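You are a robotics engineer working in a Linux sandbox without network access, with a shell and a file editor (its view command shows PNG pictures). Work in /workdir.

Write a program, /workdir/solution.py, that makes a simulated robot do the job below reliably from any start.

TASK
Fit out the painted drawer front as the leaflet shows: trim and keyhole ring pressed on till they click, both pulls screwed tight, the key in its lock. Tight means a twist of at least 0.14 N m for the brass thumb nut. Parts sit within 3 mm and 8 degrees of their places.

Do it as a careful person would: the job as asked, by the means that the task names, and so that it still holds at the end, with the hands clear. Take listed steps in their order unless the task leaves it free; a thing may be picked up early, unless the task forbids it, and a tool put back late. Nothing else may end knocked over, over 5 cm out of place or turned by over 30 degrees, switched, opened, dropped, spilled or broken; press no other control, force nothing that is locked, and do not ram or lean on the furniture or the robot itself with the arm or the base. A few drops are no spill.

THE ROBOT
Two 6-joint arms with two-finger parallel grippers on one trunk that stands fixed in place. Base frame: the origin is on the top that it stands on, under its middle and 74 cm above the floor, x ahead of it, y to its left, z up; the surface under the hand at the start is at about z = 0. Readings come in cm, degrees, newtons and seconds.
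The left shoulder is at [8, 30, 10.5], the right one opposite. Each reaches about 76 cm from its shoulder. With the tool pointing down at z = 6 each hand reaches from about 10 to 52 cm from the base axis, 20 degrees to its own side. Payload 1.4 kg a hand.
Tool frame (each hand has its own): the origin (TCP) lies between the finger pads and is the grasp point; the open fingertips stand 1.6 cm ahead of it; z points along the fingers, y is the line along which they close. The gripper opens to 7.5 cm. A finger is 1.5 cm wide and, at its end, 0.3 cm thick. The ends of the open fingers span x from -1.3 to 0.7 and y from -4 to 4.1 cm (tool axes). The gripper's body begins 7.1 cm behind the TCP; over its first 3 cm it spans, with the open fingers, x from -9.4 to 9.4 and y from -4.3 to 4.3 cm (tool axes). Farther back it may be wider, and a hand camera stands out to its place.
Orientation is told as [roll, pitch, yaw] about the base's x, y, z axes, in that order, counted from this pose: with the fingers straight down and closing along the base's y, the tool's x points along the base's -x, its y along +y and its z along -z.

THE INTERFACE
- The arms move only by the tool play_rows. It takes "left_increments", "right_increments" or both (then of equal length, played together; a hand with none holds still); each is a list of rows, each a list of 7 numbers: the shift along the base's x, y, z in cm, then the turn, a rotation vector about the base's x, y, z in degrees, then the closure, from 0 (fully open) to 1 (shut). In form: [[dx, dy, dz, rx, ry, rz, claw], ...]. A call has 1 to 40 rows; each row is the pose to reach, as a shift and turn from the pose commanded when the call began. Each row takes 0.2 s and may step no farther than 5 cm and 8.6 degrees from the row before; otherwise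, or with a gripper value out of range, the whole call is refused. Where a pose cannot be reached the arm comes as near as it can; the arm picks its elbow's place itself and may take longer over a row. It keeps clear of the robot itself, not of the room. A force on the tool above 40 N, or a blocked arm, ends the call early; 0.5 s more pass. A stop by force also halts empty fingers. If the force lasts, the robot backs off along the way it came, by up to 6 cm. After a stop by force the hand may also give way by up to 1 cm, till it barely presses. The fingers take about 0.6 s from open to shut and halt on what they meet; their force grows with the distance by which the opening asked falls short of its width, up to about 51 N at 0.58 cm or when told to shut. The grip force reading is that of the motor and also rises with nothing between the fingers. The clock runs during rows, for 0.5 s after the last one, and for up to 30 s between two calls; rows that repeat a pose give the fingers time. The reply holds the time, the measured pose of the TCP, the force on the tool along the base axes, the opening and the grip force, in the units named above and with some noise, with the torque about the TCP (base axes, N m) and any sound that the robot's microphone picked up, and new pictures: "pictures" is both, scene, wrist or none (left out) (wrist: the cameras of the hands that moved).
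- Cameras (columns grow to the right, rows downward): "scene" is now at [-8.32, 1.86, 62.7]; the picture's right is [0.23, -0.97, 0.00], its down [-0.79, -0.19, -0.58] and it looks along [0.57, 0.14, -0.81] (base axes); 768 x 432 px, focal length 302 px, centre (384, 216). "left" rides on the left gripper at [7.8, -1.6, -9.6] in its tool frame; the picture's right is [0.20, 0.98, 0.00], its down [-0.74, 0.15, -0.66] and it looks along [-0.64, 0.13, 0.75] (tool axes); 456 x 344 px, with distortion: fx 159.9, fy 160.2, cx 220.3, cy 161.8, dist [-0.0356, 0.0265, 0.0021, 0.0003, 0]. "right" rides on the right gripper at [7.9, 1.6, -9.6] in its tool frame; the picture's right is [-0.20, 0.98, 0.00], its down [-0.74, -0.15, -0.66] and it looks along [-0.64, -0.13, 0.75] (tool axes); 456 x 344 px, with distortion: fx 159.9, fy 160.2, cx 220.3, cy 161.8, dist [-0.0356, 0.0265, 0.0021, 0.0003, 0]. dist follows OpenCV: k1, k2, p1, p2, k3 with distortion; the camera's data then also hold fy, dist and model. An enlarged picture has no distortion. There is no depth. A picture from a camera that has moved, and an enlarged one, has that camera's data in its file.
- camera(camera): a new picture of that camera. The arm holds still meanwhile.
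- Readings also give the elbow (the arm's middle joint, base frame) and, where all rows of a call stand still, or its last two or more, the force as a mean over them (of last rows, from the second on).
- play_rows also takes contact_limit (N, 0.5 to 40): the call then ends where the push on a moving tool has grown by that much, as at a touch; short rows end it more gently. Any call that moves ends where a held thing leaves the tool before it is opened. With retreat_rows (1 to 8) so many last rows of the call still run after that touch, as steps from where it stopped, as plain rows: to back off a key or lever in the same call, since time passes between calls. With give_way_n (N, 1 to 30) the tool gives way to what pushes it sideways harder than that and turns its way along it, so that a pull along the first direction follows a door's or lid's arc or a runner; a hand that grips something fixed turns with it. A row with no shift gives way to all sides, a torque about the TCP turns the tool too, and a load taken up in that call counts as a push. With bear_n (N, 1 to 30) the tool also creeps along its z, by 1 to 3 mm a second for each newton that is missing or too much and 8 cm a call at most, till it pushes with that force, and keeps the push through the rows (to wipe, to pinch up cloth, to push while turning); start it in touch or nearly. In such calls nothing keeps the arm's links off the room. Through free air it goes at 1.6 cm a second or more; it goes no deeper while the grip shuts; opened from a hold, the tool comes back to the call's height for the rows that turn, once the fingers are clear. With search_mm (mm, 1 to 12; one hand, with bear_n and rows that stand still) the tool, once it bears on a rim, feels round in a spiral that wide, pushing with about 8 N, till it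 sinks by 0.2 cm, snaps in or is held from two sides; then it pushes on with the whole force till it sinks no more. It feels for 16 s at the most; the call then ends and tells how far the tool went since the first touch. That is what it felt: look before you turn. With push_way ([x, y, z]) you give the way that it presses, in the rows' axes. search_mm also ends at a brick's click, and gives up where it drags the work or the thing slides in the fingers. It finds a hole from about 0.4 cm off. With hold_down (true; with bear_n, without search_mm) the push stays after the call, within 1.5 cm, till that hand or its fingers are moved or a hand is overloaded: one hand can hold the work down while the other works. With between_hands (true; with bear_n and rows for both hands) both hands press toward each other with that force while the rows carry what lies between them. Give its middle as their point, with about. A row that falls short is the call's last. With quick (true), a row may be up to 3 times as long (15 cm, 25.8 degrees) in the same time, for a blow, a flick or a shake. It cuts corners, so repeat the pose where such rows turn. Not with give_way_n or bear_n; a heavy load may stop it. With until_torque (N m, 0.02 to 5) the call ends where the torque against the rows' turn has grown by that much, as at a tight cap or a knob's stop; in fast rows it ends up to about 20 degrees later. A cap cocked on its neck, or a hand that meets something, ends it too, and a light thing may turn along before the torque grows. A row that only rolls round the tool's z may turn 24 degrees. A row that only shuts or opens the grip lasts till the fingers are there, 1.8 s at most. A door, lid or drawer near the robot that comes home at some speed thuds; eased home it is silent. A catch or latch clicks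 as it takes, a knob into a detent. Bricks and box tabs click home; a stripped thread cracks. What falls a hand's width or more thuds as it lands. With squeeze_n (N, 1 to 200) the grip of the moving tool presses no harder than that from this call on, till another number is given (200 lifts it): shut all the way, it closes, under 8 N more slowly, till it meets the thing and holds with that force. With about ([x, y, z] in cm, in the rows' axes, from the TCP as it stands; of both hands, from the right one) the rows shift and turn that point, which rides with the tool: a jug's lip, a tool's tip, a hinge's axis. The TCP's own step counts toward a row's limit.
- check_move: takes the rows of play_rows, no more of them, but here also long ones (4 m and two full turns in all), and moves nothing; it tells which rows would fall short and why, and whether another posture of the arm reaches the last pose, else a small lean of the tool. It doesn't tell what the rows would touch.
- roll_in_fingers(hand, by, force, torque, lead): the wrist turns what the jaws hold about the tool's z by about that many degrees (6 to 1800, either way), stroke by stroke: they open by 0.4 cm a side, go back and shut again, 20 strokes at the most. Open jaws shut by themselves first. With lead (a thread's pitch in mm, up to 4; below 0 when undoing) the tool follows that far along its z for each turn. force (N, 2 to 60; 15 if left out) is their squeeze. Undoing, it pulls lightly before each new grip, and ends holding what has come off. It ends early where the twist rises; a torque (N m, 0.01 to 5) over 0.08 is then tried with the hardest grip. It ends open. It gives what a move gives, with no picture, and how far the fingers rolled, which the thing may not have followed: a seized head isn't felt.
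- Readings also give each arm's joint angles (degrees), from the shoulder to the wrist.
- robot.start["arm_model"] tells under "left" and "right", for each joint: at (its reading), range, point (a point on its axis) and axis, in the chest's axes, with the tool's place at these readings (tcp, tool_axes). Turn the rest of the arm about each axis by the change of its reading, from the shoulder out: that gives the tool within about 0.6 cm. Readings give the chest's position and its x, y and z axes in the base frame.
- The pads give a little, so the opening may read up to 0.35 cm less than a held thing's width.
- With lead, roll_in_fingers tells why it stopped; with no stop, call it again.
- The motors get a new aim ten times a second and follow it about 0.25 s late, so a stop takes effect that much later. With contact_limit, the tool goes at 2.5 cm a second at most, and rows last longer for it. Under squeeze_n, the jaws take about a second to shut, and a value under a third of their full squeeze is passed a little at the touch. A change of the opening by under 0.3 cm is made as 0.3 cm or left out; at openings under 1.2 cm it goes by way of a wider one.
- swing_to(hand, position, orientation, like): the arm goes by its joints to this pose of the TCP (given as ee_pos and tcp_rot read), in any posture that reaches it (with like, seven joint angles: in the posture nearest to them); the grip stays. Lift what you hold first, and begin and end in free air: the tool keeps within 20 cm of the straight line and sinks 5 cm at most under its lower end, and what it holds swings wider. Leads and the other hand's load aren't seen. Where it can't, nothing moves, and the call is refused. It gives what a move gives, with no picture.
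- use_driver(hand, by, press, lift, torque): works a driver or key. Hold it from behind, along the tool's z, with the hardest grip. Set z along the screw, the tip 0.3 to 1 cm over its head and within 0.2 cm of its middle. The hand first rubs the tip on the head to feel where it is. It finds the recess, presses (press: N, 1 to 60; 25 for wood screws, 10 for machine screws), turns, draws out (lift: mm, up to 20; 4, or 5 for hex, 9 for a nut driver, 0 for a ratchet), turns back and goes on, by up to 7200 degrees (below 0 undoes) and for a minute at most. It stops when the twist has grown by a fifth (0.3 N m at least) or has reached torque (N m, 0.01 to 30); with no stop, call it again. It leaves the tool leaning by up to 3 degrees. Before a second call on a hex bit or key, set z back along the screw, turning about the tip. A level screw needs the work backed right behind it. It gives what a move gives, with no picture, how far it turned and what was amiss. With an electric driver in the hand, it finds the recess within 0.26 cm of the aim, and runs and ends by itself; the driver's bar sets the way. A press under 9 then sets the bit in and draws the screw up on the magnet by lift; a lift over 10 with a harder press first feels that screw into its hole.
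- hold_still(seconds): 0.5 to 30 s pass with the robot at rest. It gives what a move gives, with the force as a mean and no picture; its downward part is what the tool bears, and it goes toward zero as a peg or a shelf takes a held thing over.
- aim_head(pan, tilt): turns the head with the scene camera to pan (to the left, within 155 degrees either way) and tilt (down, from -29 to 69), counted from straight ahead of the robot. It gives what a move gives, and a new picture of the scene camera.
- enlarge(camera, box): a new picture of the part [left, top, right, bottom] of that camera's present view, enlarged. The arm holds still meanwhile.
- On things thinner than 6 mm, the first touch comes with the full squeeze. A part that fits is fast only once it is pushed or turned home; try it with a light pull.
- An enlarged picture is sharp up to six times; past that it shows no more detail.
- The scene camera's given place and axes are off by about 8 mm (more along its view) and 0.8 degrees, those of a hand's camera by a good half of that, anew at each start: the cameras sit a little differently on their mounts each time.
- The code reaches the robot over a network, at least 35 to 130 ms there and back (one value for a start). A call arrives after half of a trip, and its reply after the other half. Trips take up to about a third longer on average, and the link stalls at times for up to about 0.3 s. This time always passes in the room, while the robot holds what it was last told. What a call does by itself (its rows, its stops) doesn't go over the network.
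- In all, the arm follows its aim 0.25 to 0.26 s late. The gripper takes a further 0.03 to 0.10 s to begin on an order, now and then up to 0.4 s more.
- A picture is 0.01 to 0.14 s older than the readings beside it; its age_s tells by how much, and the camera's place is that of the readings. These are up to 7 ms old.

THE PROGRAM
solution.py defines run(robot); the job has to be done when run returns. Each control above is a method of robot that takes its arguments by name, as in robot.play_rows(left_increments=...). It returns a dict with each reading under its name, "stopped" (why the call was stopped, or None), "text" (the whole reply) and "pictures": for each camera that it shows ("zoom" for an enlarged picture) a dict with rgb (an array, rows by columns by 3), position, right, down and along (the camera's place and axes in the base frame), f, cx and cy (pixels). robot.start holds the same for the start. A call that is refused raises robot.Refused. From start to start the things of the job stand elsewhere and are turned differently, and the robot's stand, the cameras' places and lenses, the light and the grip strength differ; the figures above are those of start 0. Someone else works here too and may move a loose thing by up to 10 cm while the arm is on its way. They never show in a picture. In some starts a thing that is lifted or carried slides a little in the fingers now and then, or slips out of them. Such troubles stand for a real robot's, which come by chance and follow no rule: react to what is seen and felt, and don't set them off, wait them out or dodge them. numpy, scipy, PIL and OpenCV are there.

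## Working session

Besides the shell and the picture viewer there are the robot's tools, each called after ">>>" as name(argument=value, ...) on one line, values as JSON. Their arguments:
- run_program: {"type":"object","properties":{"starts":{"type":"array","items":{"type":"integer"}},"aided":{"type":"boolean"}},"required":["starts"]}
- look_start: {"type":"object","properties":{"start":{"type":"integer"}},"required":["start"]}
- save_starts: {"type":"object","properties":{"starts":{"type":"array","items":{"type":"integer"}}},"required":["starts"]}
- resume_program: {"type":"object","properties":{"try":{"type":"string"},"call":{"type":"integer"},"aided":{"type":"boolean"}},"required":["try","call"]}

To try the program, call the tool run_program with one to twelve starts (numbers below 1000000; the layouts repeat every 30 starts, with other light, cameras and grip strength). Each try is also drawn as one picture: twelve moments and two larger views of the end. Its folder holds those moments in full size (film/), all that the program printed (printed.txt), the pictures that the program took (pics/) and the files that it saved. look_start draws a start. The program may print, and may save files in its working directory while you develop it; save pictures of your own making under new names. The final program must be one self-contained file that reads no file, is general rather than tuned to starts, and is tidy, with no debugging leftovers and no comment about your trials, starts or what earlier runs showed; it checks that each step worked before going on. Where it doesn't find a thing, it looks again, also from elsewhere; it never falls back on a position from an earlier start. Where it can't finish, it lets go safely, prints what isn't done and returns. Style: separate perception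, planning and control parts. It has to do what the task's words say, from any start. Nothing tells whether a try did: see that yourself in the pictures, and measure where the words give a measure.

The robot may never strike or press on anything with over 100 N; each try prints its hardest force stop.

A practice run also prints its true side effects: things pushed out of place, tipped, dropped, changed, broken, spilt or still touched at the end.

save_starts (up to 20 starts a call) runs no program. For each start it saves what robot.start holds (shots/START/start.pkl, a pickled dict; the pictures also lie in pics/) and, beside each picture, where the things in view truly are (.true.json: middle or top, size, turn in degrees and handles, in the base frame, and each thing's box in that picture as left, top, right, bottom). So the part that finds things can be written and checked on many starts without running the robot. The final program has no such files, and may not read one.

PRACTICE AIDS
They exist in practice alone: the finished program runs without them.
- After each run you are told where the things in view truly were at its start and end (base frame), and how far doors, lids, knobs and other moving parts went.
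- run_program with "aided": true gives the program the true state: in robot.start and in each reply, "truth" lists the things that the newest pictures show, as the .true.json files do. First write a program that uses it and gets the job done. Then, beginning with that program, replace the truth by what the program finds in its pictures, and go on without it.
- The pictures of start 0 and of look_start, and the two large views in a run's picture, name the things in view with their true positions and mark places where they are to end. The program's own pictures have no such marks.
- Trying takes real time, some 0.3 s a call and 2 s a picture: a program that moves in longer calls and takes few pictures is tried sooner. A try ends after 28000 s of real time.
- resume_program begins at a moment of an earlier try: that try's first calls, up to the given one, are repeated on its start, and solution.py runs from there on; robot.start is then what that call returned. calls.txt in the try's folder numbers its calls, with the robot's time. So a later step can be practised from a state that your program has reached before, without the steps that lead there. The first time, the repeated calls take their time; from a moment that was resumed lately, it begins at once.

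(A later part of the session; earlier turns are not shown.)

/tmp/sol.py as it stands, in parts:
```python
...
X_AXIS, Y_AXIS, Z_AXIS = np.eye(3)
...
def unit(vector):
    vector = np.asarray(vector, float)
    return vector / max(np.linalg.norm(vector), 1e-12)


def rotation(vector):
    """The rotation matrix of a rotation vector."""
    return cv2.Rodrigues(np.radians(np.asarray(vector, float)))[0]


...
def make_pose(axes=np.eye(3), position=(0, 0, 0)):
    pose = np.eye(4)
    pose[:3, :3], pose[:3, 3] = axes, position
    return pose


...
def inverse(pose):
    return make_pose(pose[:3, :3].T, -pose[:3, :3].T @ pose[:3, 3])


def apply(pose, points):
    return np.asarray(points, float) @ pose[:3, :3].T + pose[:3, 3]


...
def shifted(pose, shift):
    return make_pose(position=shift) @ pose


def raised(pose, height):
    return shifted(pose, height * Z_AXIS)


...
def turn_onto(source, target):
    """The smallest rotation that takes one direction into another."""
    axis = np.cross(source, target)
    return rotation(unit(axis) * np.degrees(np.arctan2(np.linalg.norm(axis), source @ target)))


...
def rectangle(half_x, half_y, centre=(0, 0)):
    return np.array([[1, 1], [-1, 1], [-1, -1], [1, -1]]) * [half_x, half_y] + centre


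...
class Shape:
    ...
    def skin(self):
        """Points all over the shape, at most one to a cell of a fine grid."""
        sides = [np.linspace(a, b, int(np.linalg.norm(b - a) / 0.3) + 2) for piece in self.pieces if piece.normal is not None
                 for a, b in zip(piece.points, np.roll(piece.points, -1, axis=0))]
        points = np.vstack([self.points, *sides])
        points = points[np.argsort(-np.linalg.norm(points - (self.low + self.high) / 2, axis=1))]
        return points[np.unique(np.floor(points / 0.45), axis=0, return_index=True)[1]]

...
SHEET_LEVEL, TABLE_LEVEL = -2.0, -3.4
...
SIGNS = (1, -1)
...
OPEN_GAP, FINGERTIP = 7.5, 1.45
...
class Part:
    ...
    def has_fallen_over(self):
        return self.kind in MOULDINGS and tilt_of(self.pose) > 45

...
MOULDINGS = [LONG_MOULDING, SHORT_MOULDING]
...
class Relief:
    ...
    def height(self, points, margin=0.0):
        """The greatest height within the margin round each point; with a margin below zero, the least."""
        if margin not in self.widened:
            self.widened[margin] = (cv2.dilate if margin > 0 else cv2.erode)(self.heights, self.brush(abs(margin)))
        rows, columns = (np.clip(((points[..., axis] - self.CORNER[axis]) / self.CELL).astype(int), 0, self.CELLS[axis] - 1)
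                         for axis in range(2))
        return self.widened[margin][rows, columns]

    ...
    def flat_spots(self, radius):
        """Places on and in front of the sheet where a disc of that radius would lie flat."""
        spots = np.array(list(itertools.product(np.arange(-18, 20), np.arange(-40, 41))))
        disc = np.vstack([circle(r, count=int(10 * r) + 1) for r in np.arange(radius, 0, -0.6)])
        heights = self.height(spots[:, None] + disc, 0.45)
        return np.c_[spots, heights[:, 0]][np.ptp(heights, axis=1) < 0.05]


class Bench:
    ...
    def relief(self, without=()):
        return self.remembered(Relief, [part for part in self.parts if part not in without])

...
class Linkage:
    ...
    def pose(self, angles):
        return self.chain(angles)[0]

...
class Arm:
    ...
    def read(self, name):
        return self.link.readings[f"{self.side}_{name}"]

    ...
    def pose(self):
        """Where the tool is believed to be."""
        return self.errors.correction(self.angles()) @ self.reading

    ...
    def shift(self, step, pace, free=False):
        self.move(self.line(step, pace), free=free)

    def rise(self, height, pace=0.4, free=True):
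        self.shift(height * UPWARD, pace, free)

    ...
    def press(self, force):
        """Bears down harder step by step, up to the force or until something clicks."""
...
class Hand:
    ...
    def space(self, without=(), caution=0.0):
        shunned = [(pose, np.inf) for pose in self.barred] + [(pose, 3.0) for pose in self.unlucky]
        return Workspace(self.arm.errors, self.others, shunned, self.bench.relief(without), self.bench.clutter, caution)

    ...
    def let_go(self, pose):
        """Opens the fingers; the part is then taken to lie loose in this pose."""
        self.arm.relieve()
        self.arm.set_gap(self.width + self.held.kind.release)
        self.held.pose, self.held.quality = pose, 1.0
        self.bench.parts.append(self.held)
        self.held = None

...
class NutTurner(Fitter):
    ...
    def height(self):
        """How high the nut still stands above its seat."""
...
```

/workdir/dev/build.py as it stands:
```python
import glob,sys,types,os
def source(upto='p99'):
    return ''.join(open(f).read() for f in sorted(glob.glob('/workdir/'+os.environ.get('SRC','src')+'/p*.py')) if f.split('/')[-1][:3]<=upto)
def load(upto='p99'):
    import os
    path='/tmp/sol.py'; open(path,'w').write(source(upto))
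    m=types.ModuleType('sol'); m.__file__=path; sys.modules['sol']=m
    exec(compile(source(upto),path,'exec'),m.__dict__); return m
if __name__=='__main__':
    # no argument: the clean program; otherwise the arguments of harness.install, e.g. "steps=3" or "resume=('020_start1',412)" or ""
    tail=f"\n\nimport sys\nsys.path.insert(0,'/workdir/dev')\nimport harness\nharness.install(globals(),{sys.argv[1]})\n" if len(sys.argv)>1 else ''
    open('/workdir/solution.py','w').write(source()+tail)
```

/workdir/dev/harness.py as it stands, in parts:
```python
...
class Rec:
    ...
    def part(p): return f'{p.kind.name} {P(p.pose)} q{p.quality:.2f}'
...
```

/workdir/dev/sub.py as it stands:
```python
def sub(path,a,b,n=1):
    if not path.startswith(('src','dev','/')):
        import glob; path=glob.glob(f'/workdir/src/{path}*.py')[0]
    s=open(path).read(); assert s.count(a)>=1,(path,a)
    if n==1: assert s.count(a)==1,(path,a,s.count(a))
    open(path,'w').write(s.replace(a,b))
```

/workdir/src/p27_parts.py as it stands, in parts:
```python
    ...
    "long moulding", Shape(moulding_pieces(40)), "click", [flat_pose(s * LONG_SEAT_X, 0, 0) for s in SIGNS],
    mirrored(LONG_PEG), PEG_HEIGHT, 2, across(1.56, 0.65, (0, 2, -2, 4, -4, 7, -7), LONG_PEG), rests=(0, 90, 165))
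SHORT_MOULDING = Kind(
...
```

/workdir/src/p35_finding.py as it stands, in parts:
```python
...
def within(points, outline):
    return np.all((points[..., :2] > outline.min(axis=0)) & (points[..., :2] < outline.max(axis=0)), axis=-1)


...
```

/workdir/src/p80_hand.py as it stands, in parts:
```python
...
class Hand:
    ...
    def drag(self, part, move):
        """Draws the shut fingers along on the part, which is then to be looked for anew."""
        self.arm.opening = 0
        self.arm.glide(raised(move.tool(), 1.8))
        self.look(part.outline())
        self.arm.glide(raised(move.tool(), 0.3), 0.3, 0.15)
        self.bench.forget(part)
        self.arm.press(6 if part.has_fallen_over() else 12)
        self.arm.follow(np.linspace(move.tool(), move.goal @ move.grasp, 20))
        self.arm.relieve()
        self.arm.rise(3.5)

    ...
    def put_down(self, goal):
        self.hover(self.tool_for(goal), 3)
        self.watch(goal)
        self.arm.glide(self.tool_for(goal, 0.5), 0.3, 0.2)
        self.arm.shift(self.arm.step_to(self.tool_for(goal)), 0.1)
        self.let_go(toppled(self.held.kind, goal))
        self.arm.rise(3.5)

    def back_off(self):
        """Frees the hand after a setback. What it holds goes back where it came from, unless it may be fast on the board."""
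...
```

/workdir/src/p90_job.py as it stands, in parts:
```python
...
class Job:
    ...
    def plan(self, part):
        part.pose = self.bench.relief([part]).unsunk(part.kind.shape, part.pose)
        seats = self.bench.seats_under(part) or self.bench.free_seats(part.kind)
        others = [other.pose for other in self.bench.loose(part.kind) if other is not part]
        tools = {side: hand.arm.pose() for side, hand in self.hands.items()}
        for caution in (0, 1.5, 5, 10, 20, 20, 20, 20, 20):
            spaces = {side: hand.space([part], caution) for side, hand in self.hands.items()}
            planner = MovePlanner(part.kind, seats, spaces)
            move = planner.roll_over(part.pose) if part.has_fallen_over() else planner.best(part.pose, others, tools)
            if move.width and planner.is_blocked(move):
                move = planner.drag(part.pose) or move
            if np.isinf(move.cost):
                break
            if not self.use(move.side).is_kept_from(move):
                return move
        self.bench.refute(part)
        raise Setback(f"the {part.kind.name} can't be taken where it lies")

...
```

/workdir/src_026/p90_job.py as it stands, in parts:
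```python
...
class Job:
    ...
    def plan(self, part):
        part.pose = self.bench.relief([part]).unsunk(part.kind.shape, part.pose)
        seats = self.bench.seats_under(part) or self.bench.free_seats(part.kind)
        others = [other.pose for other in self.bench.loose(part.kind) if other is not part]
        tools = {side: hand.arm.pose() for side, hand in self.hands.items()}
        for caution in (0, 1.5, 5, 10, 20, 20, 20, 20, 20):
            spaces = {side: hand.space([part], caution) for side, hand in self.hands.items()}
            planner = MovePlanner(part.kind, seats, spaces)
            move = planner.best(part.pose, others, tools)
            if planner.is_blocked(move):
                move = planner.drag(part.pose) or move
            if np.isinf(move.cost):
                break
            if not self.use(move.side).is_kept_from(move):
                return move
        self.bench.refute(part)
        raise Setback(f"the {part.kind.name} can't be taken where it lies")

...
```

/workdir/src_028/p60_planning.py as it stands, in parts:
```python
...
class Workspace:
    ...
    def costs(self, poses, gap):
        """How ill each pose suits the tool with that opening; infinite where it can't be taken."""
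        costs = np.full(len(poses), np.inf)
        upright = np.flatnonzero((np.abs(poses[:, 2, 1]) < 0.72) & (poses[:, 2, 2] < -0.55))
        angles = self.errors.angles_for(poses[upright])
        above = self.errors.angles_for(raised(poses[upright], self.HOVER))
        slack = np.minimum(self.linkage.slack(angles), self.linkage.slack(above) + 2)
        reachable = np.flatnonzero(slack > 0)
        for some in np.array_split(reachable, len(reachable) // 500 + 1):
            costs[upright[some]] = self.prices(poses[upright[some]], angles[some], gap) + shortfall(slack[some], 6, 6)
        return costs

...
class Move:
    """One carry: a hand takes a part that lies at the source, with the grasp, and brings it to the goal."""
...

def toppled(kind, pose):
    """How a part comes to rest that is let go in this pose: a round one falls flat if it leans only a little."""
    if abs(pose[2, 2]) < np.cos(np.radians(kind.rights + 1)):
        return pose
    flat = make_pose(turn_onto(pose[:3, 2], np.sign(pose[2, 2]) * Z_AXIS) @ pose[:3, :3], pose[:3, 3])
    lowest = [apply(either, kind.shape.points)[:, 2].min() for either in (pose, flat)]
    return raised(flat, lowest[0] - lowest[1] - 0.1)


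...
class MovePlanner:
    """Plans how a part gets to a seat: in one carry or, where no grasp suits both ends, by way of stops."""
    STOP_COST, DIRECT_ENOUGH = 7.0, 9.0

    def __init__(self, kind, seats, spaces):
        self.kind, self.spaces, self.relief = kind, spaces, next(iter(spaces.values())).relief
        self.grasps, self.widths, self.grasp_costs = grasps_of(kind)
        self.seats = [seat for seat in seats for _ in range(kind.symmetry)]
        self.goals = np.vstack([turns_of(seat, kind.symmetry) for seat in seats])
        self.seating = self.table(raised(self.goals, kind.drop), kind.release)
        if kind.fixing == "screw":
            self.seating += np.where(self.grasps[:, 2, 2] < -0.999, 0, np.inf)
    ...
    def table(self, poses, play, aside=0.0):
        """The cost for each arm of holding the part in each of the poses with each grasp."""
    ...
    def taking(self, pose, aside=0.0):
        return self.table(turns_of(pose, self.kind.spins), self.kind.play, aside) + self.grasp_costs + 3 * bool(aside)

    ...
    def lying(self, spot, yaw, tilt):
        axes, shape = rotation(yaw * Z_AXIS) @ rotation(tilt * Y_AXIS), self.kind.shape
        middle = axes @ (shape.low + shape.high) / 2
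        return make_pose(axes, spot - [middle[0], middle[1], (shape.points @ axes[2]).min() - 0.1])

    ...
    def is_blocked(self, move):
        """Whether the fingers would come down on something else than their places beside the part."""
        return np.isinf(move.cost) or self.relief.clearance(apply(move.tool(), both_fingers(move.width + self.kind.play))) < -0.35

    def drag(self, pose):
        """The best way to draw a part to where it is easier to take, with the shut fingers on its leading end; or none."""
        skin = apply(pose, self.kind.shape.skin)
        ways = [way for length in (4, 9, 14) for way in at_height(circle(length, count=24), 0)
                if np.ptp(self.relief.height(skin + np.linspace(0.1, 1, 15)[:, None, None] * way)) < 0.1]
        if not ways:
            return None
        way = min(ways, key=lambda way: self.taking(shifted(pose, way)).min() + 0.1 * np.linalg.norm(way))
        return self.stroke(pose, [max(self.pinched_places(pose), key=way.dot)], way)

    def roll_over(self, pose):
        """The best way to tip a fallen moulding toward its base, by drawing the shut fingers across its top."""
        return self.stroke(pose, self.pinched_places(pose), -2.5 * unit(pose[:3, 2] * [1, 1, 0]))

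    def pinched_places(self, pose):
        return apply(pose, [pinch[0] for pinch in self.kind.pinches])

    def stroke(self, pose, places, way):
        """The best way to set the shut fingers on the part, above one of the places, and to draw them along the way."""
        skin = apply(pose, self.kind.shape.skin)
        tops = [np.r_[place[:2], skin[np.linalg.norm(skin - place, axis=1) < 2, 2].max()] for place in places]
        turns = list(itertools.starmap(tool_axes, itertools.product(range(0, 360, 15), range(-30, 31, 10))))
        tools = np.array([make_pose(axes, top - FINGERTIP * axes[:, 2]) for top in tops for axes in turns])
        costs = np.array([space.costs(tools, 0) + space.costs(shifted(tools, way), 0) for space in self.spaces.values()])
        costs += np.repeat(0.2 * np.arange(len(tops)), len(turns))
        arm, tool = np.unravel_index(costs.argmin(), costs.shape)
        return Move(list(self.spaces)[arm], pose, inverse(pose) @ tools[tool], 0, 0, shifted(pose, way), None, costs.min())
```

```bash
cd /workdir/dev && cat > e.py <<'E'
from sub import sub
s=open('../src/p60_planning.py').read()
a=s.index('''        way = min(ways, key=lambda way: self.taking(shifted(pose, way))''')
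s=s[:a]+'''        way = min(ways, key=lambda way: self.taking(shifted(pose, way)).min() + 0.1 * np.linalg.norm(way))
        end = max(apply(pose, [pinch[0] for pinch in self.kind.pinches]), key=way.dot)
        top = np.r_[end[:2], skin[np.linalg.norm(skin - end, axis=1) < 2, 2].max()]
        turns = itertools.starmap(tool_axes, itertools.product(range(0, 360, 15), range(-30, 31, 10)))
        tools = np.array([make_pose(axes, top - FINGERTIP * axes[:, 2]) for axes in turns])
        costs = np.array([space.costs(tools, 0) + space.costs(shifted(tools, way), 0) for space in self.spaces.values()])
        arm, tool = np.unravel_index(costs.argmin(), costs.shape)
        return Move(list(self.spaces)[arm], pose, inverse(pose) @ tools[tool], 0, 0, shifted(pose, way), None, costs.min())

    def beds(self, roll, count):
        """Some poses in which a moulding lies so rolled on level ground, with room to fall over."""
        spots, clutter = self.relief.flat_spots(1.2), next(iter(self.spaces.values())).clutter
        strip = np.array(list(itertools.product((-1.2, 1.2), np.linspace(-1, 1, 41) * self.kind.shape.high[1], [0])))
        beds = []
        for yaw in range(0, 360, 30):
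            covered = spots[:, None] + strip @ rotation(-yaw * Z_AXIS)
            level = (self.relief.height(covered, 0.6) == spots[:, 2:]) & (self.relief.height(covered) == spots[:, 2:])
            free = level & (clutter.height(covered, 1.05) == TABLE_LEVEL) & within(covered, rectangle(17, 45, (5, 0)))
            beds += [(spot, yaw) for spot in spots[free.all(axis=1)]]
        return [self.lying(*bed, roll) for bed in beds[::len(beds) // count + 1]]

    def roll_over(self, pose):
        """The best way to turn a fallen moulding a quarter turn toward its base: it is set down on an edge, past its balance."""
        roll = 90 * round(roll_of(pose) / 90)
        tips = np.multiply(SIGNS if abs(roll) == 180 else [-np.sign(roll)], self.TIPPING)
        goals = raised(np.array([pose, *(bed for tip in tips for bed in self.beds(roll + tip, 120))]), -0.35)[1:]
        swing = np.linalg.norm((goals - pose)[:, :3, 1], axis=1) * (self.kind.shape.radius - 3)
        leaving = self.table(rolled(goals, -roll), self.kind.release) + 0.5 * swing[:, None]
        totals = self.taking(rolled(pose, -roll)) + leaving
        arm, goal, grasp = np.unravel_index(totals.argmin(), totals.shape)
        return Move(list(self.spaces)[arm], pose, rolled(self.grasps[grasp], 0), 0, self.widths[grasp], goals[goal], None, totals.min())
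'''
s=s.replace('''Move(list(self.spaces)[arm], pose, rolled(self.grasps[grasp], 0), 0, self.widths[grasp], goals[goal], None, totals.min())''',
'''Move(list(self.spaces)[arm], pose, rolled(np.eye(4), -roll) @ self.grasps[grasp], 0, self.widths[grasp],
                    goals[goal], None, totals.min())''')
s=s.replace('''        goals = raised(np.array([pose, *(bed for tip in tips for bed in self.beds(roll + tip, 120))]), -0.35)[1:]
''','''        goals = np.array([raised(bed, -0.35) for tip in tips for bed in self.beds(roll + tip, 120)] or [raised(pose, 100)])
''')
open('../src/p60_planning.py','w').write(s)
sub('p60','STOP_COST, DIRECT_ENOUGH = 7.0, 9.0','STOP_COST, DIRECT_ENOUGH = 7.0, 9.0\n    TIPPING = 56    # let go at this tilt about its length, a moulding falls onto its next face')
sub('p60','np.flatnonzero((np.abs(poses[:, 2, 1]) < 0.72) & (poses[:, 2, 2] < -0.55))','np.flatnonzero(poses[:, 2, 2] < -0.53)')
sub('p60','''def toppled(kind, pose):
    """How a part comes to rest that is let go in this pose: a round one falls flat if it leans only a little."""
    if abs(pose[2, 2]) < np.cos(np.radians(kind.rights + 1)):
        return pose
    flat = make_pose(turn_onto(pose[:3, 2], np.sign(pose[2, 2]) * Z_AXIS) @ pose[:3, :3], pose[:3, 3])
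''','''def roll_of(pose):
    """How far a moulding is turned about its length."""
    return np.degrees(np.arctan2(-pose[2, 0], pose[2, 2]))


def rolled(pose, angle):
    axes, middle = rotation(angle * Y_AXIS), 0.67 * Z_AXIS
    return pose @ make_pose(axes, middle - axes @ middle)


def toppled(kind, pose):
    """How a part comes to rest that is let go in this pose: it falls flat if it leans only a little."""
    if kind in MOULDINGS:
        fall = (45 - roll_of(pose)) % 90 - 45
        flat = shifted(rolled(pose, fall), 0.9 * np.radians(fall) * np.cross(pose[:3, 1], Z_AXIS))
    elif abs(pose[2, 2]) > np.cos(np.radians(kind.rights + 1)):
        flat = make_pose(turn_onto(pose[:3, 2], np.sign(pose[2, 2]) * Z_AXIS) @ pose[:3, :3], pose[:3, 3])
    else:
        return pose
''')
sub('p27','rests=(0, 90, 165)','rests=(0, 90, 180)',2)
sub('p80','self.arm.press(6 if part.has_fallen_over() else 12)','self.arm.press(12)')
sub('p80','''        self.let_go(toppled(self.held.kind, goal))
        self.arm.rise(3.5)
''','''        self.let_go(toppled(self.held.kind, goal))
        across = self.arm.pose()[:3, 1]
        self.arm.shift(np.r_[3.5 * unit(Z_AXIS - across[2] * across), 0, 0, 0], 0.4, free=True)
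''')
sub('p90','''            if move.width and planner.is_blocked(move):
                move = planner.drag(part.pose) or move
''','''            if planner.is_blocked(move):
                move = planner.drag(rolled(part.pose, -roll_of(part.pose) * part.has_fallen_over())) or move
''')
E
python3 e.py; cat plan_test.py | head -30; sed -n 1,100p ../src/p10*.py | grep -n "def raised" -A4;  grep -n "def shifted" -A6 ../src/p10*.py
```

```text
import sys; sys.path.insert(0,'/workdir/dev')
from hd import *
NAMES={'long moulding':LONG_MOULDING,'short moulding':SHORT_MOULDING,'corner rosette':ROSETTE,'left carved leaf':LEAVES[0],'right carved leaf':LEAVES[1],'brass back plate':PLATE,'brass bail pull':BAIL,'brass thumb nut':NUT,'drawer key':KEY}
def nominal():
    P=[Part(LONG_MOULDING,flat_pose(x,0,-2)) for x in (14.6,19.4)]
    for s in (1,-1):
        P+=[Part(SHORT_MOULDING,flat_pose(10.8,s*29,-2,90)),Part(ROSETTE,flat_pose(19.3,s*25,-2)),Part(ROSETTE,flat_pose(20.1,s*31.5,-2)),Part(LEAVES[s<0],flat_pose(8.15,s*38.5,-2)),
            Part(PLATE,flat_pose(-7.2,s*34.5,-1.2)),Part(BAIL,flat_pose(1.05,s*33.5,-1.55)),Part(NUT,flat_pose(15.3,s*33.5,-2)),Part(NUT,flat_pose(15.3,s*39,-2))]
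    return P+[Part(RING,flat_pose(20.2,38.45,-2)),Part(KEY,KEY_IN_HOLDER)]
def lay(kind,x,y,z,yaw,tilt):
    ax=rotation(yaw*Z_AXIS)@rotation(tilt*Y_AXIS); return make_pose(ax,(x,y,z-(kind.shape.points@ax[2]).min()))
def spaces_for(kx,ky,bench,without,caution=0):
    st=pickle.load(open('/workdir/shots/0/start.pkl','rb')); base=make_pose(position=(-kx,-ky,-3.4)); chest=make_pose(position=st['chest position'])
    E={s:ArmErrors(Linkage(st['arm_model'][s],base@chest),PARKED) for s in ('left','right')}
    pole=(apply(base,(0,0,0)),apply(base,(-3,0,60)),3.)
    return {s:Workspace(E[s],[pole]+E[o].linkage.limbs(PARKED),[],bench.relief(without),bench.clutter,caution) for s,o in (('left','right'),('right','left'))}
def lean(T): return np.degrees(np.arccos(-T[2,2].clip(-1,1)))
def whole(kx,ky,edit=None,only=None):
    b=Bench(); b.parts=nominal()
    if edit: edit(b)
    out=[]
    for kind in LEAFLET_ORDER:
        for part in b.loose(kind):
            if only and kind not in only: part.seat=part.pose=b.free_seats(kind)[0]; continue
            line=f'{kind.name[:6]}'
            for n in range(5):
                t=time.time(); sp=spaces_for(kx,ky,b,[part]); pl=MovePlanner(kind,b.free_seats(kind),sp); m=pl.best(part.pose,[p.pose for p in b.loose(kind) if p is not part],{s:x.linkage.pose(PARKED) for s,x in sp.items()})
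                line+=f' {m.side[0]}{m.cost:.0f}({lean(m.tool()):.0f}>{lean(m.goal@m.grasp):.0f})'
                if not np.isfinite(m.cost): line+=' FAIL'; break
                if m.seat is not None: break
57:def raised(pose, height):
58-    return shifted(pose, height * Z_AXIS)
59-
60-
61-def turned_about(pose, centre, turn):
53:def shifted(pose, shift):
54-    return make_pose(position=shift) @ pose
55-
56-
57-def raised(pose, height):
58-    return shifted(pose, height * Z_AXIS)
59-
```

```bash
cd /workdir && ls && wc -l src/p*.py && python3 dev/build.py && python3 -c "import ast;ast.parse(open('solution.py').read())"
```

```text
dev
pics
runs
shots
solution.py
src
src_020
src_021
src_023
src_025
src_026
src_027
src_028
start0
    15 src/p00_head.py
   100 src/p10_geometry.py
    98 src/p20_shapes.py
   164 src/p25_kit.py
   116 src/p27_parts.py
   130 src/p28_bench.py
   318 src/p30_vision.py
   322 src/p35_finding.py
    90 src/p50_kinematics.py
    79 src/p55_errors.py
   355 src/p60_planning.py
   105 src/p65_link.py
   225 src/p70_arm.py
   442 src/p80_hand.py
   203 src/p90_job.py
  2762 total
```

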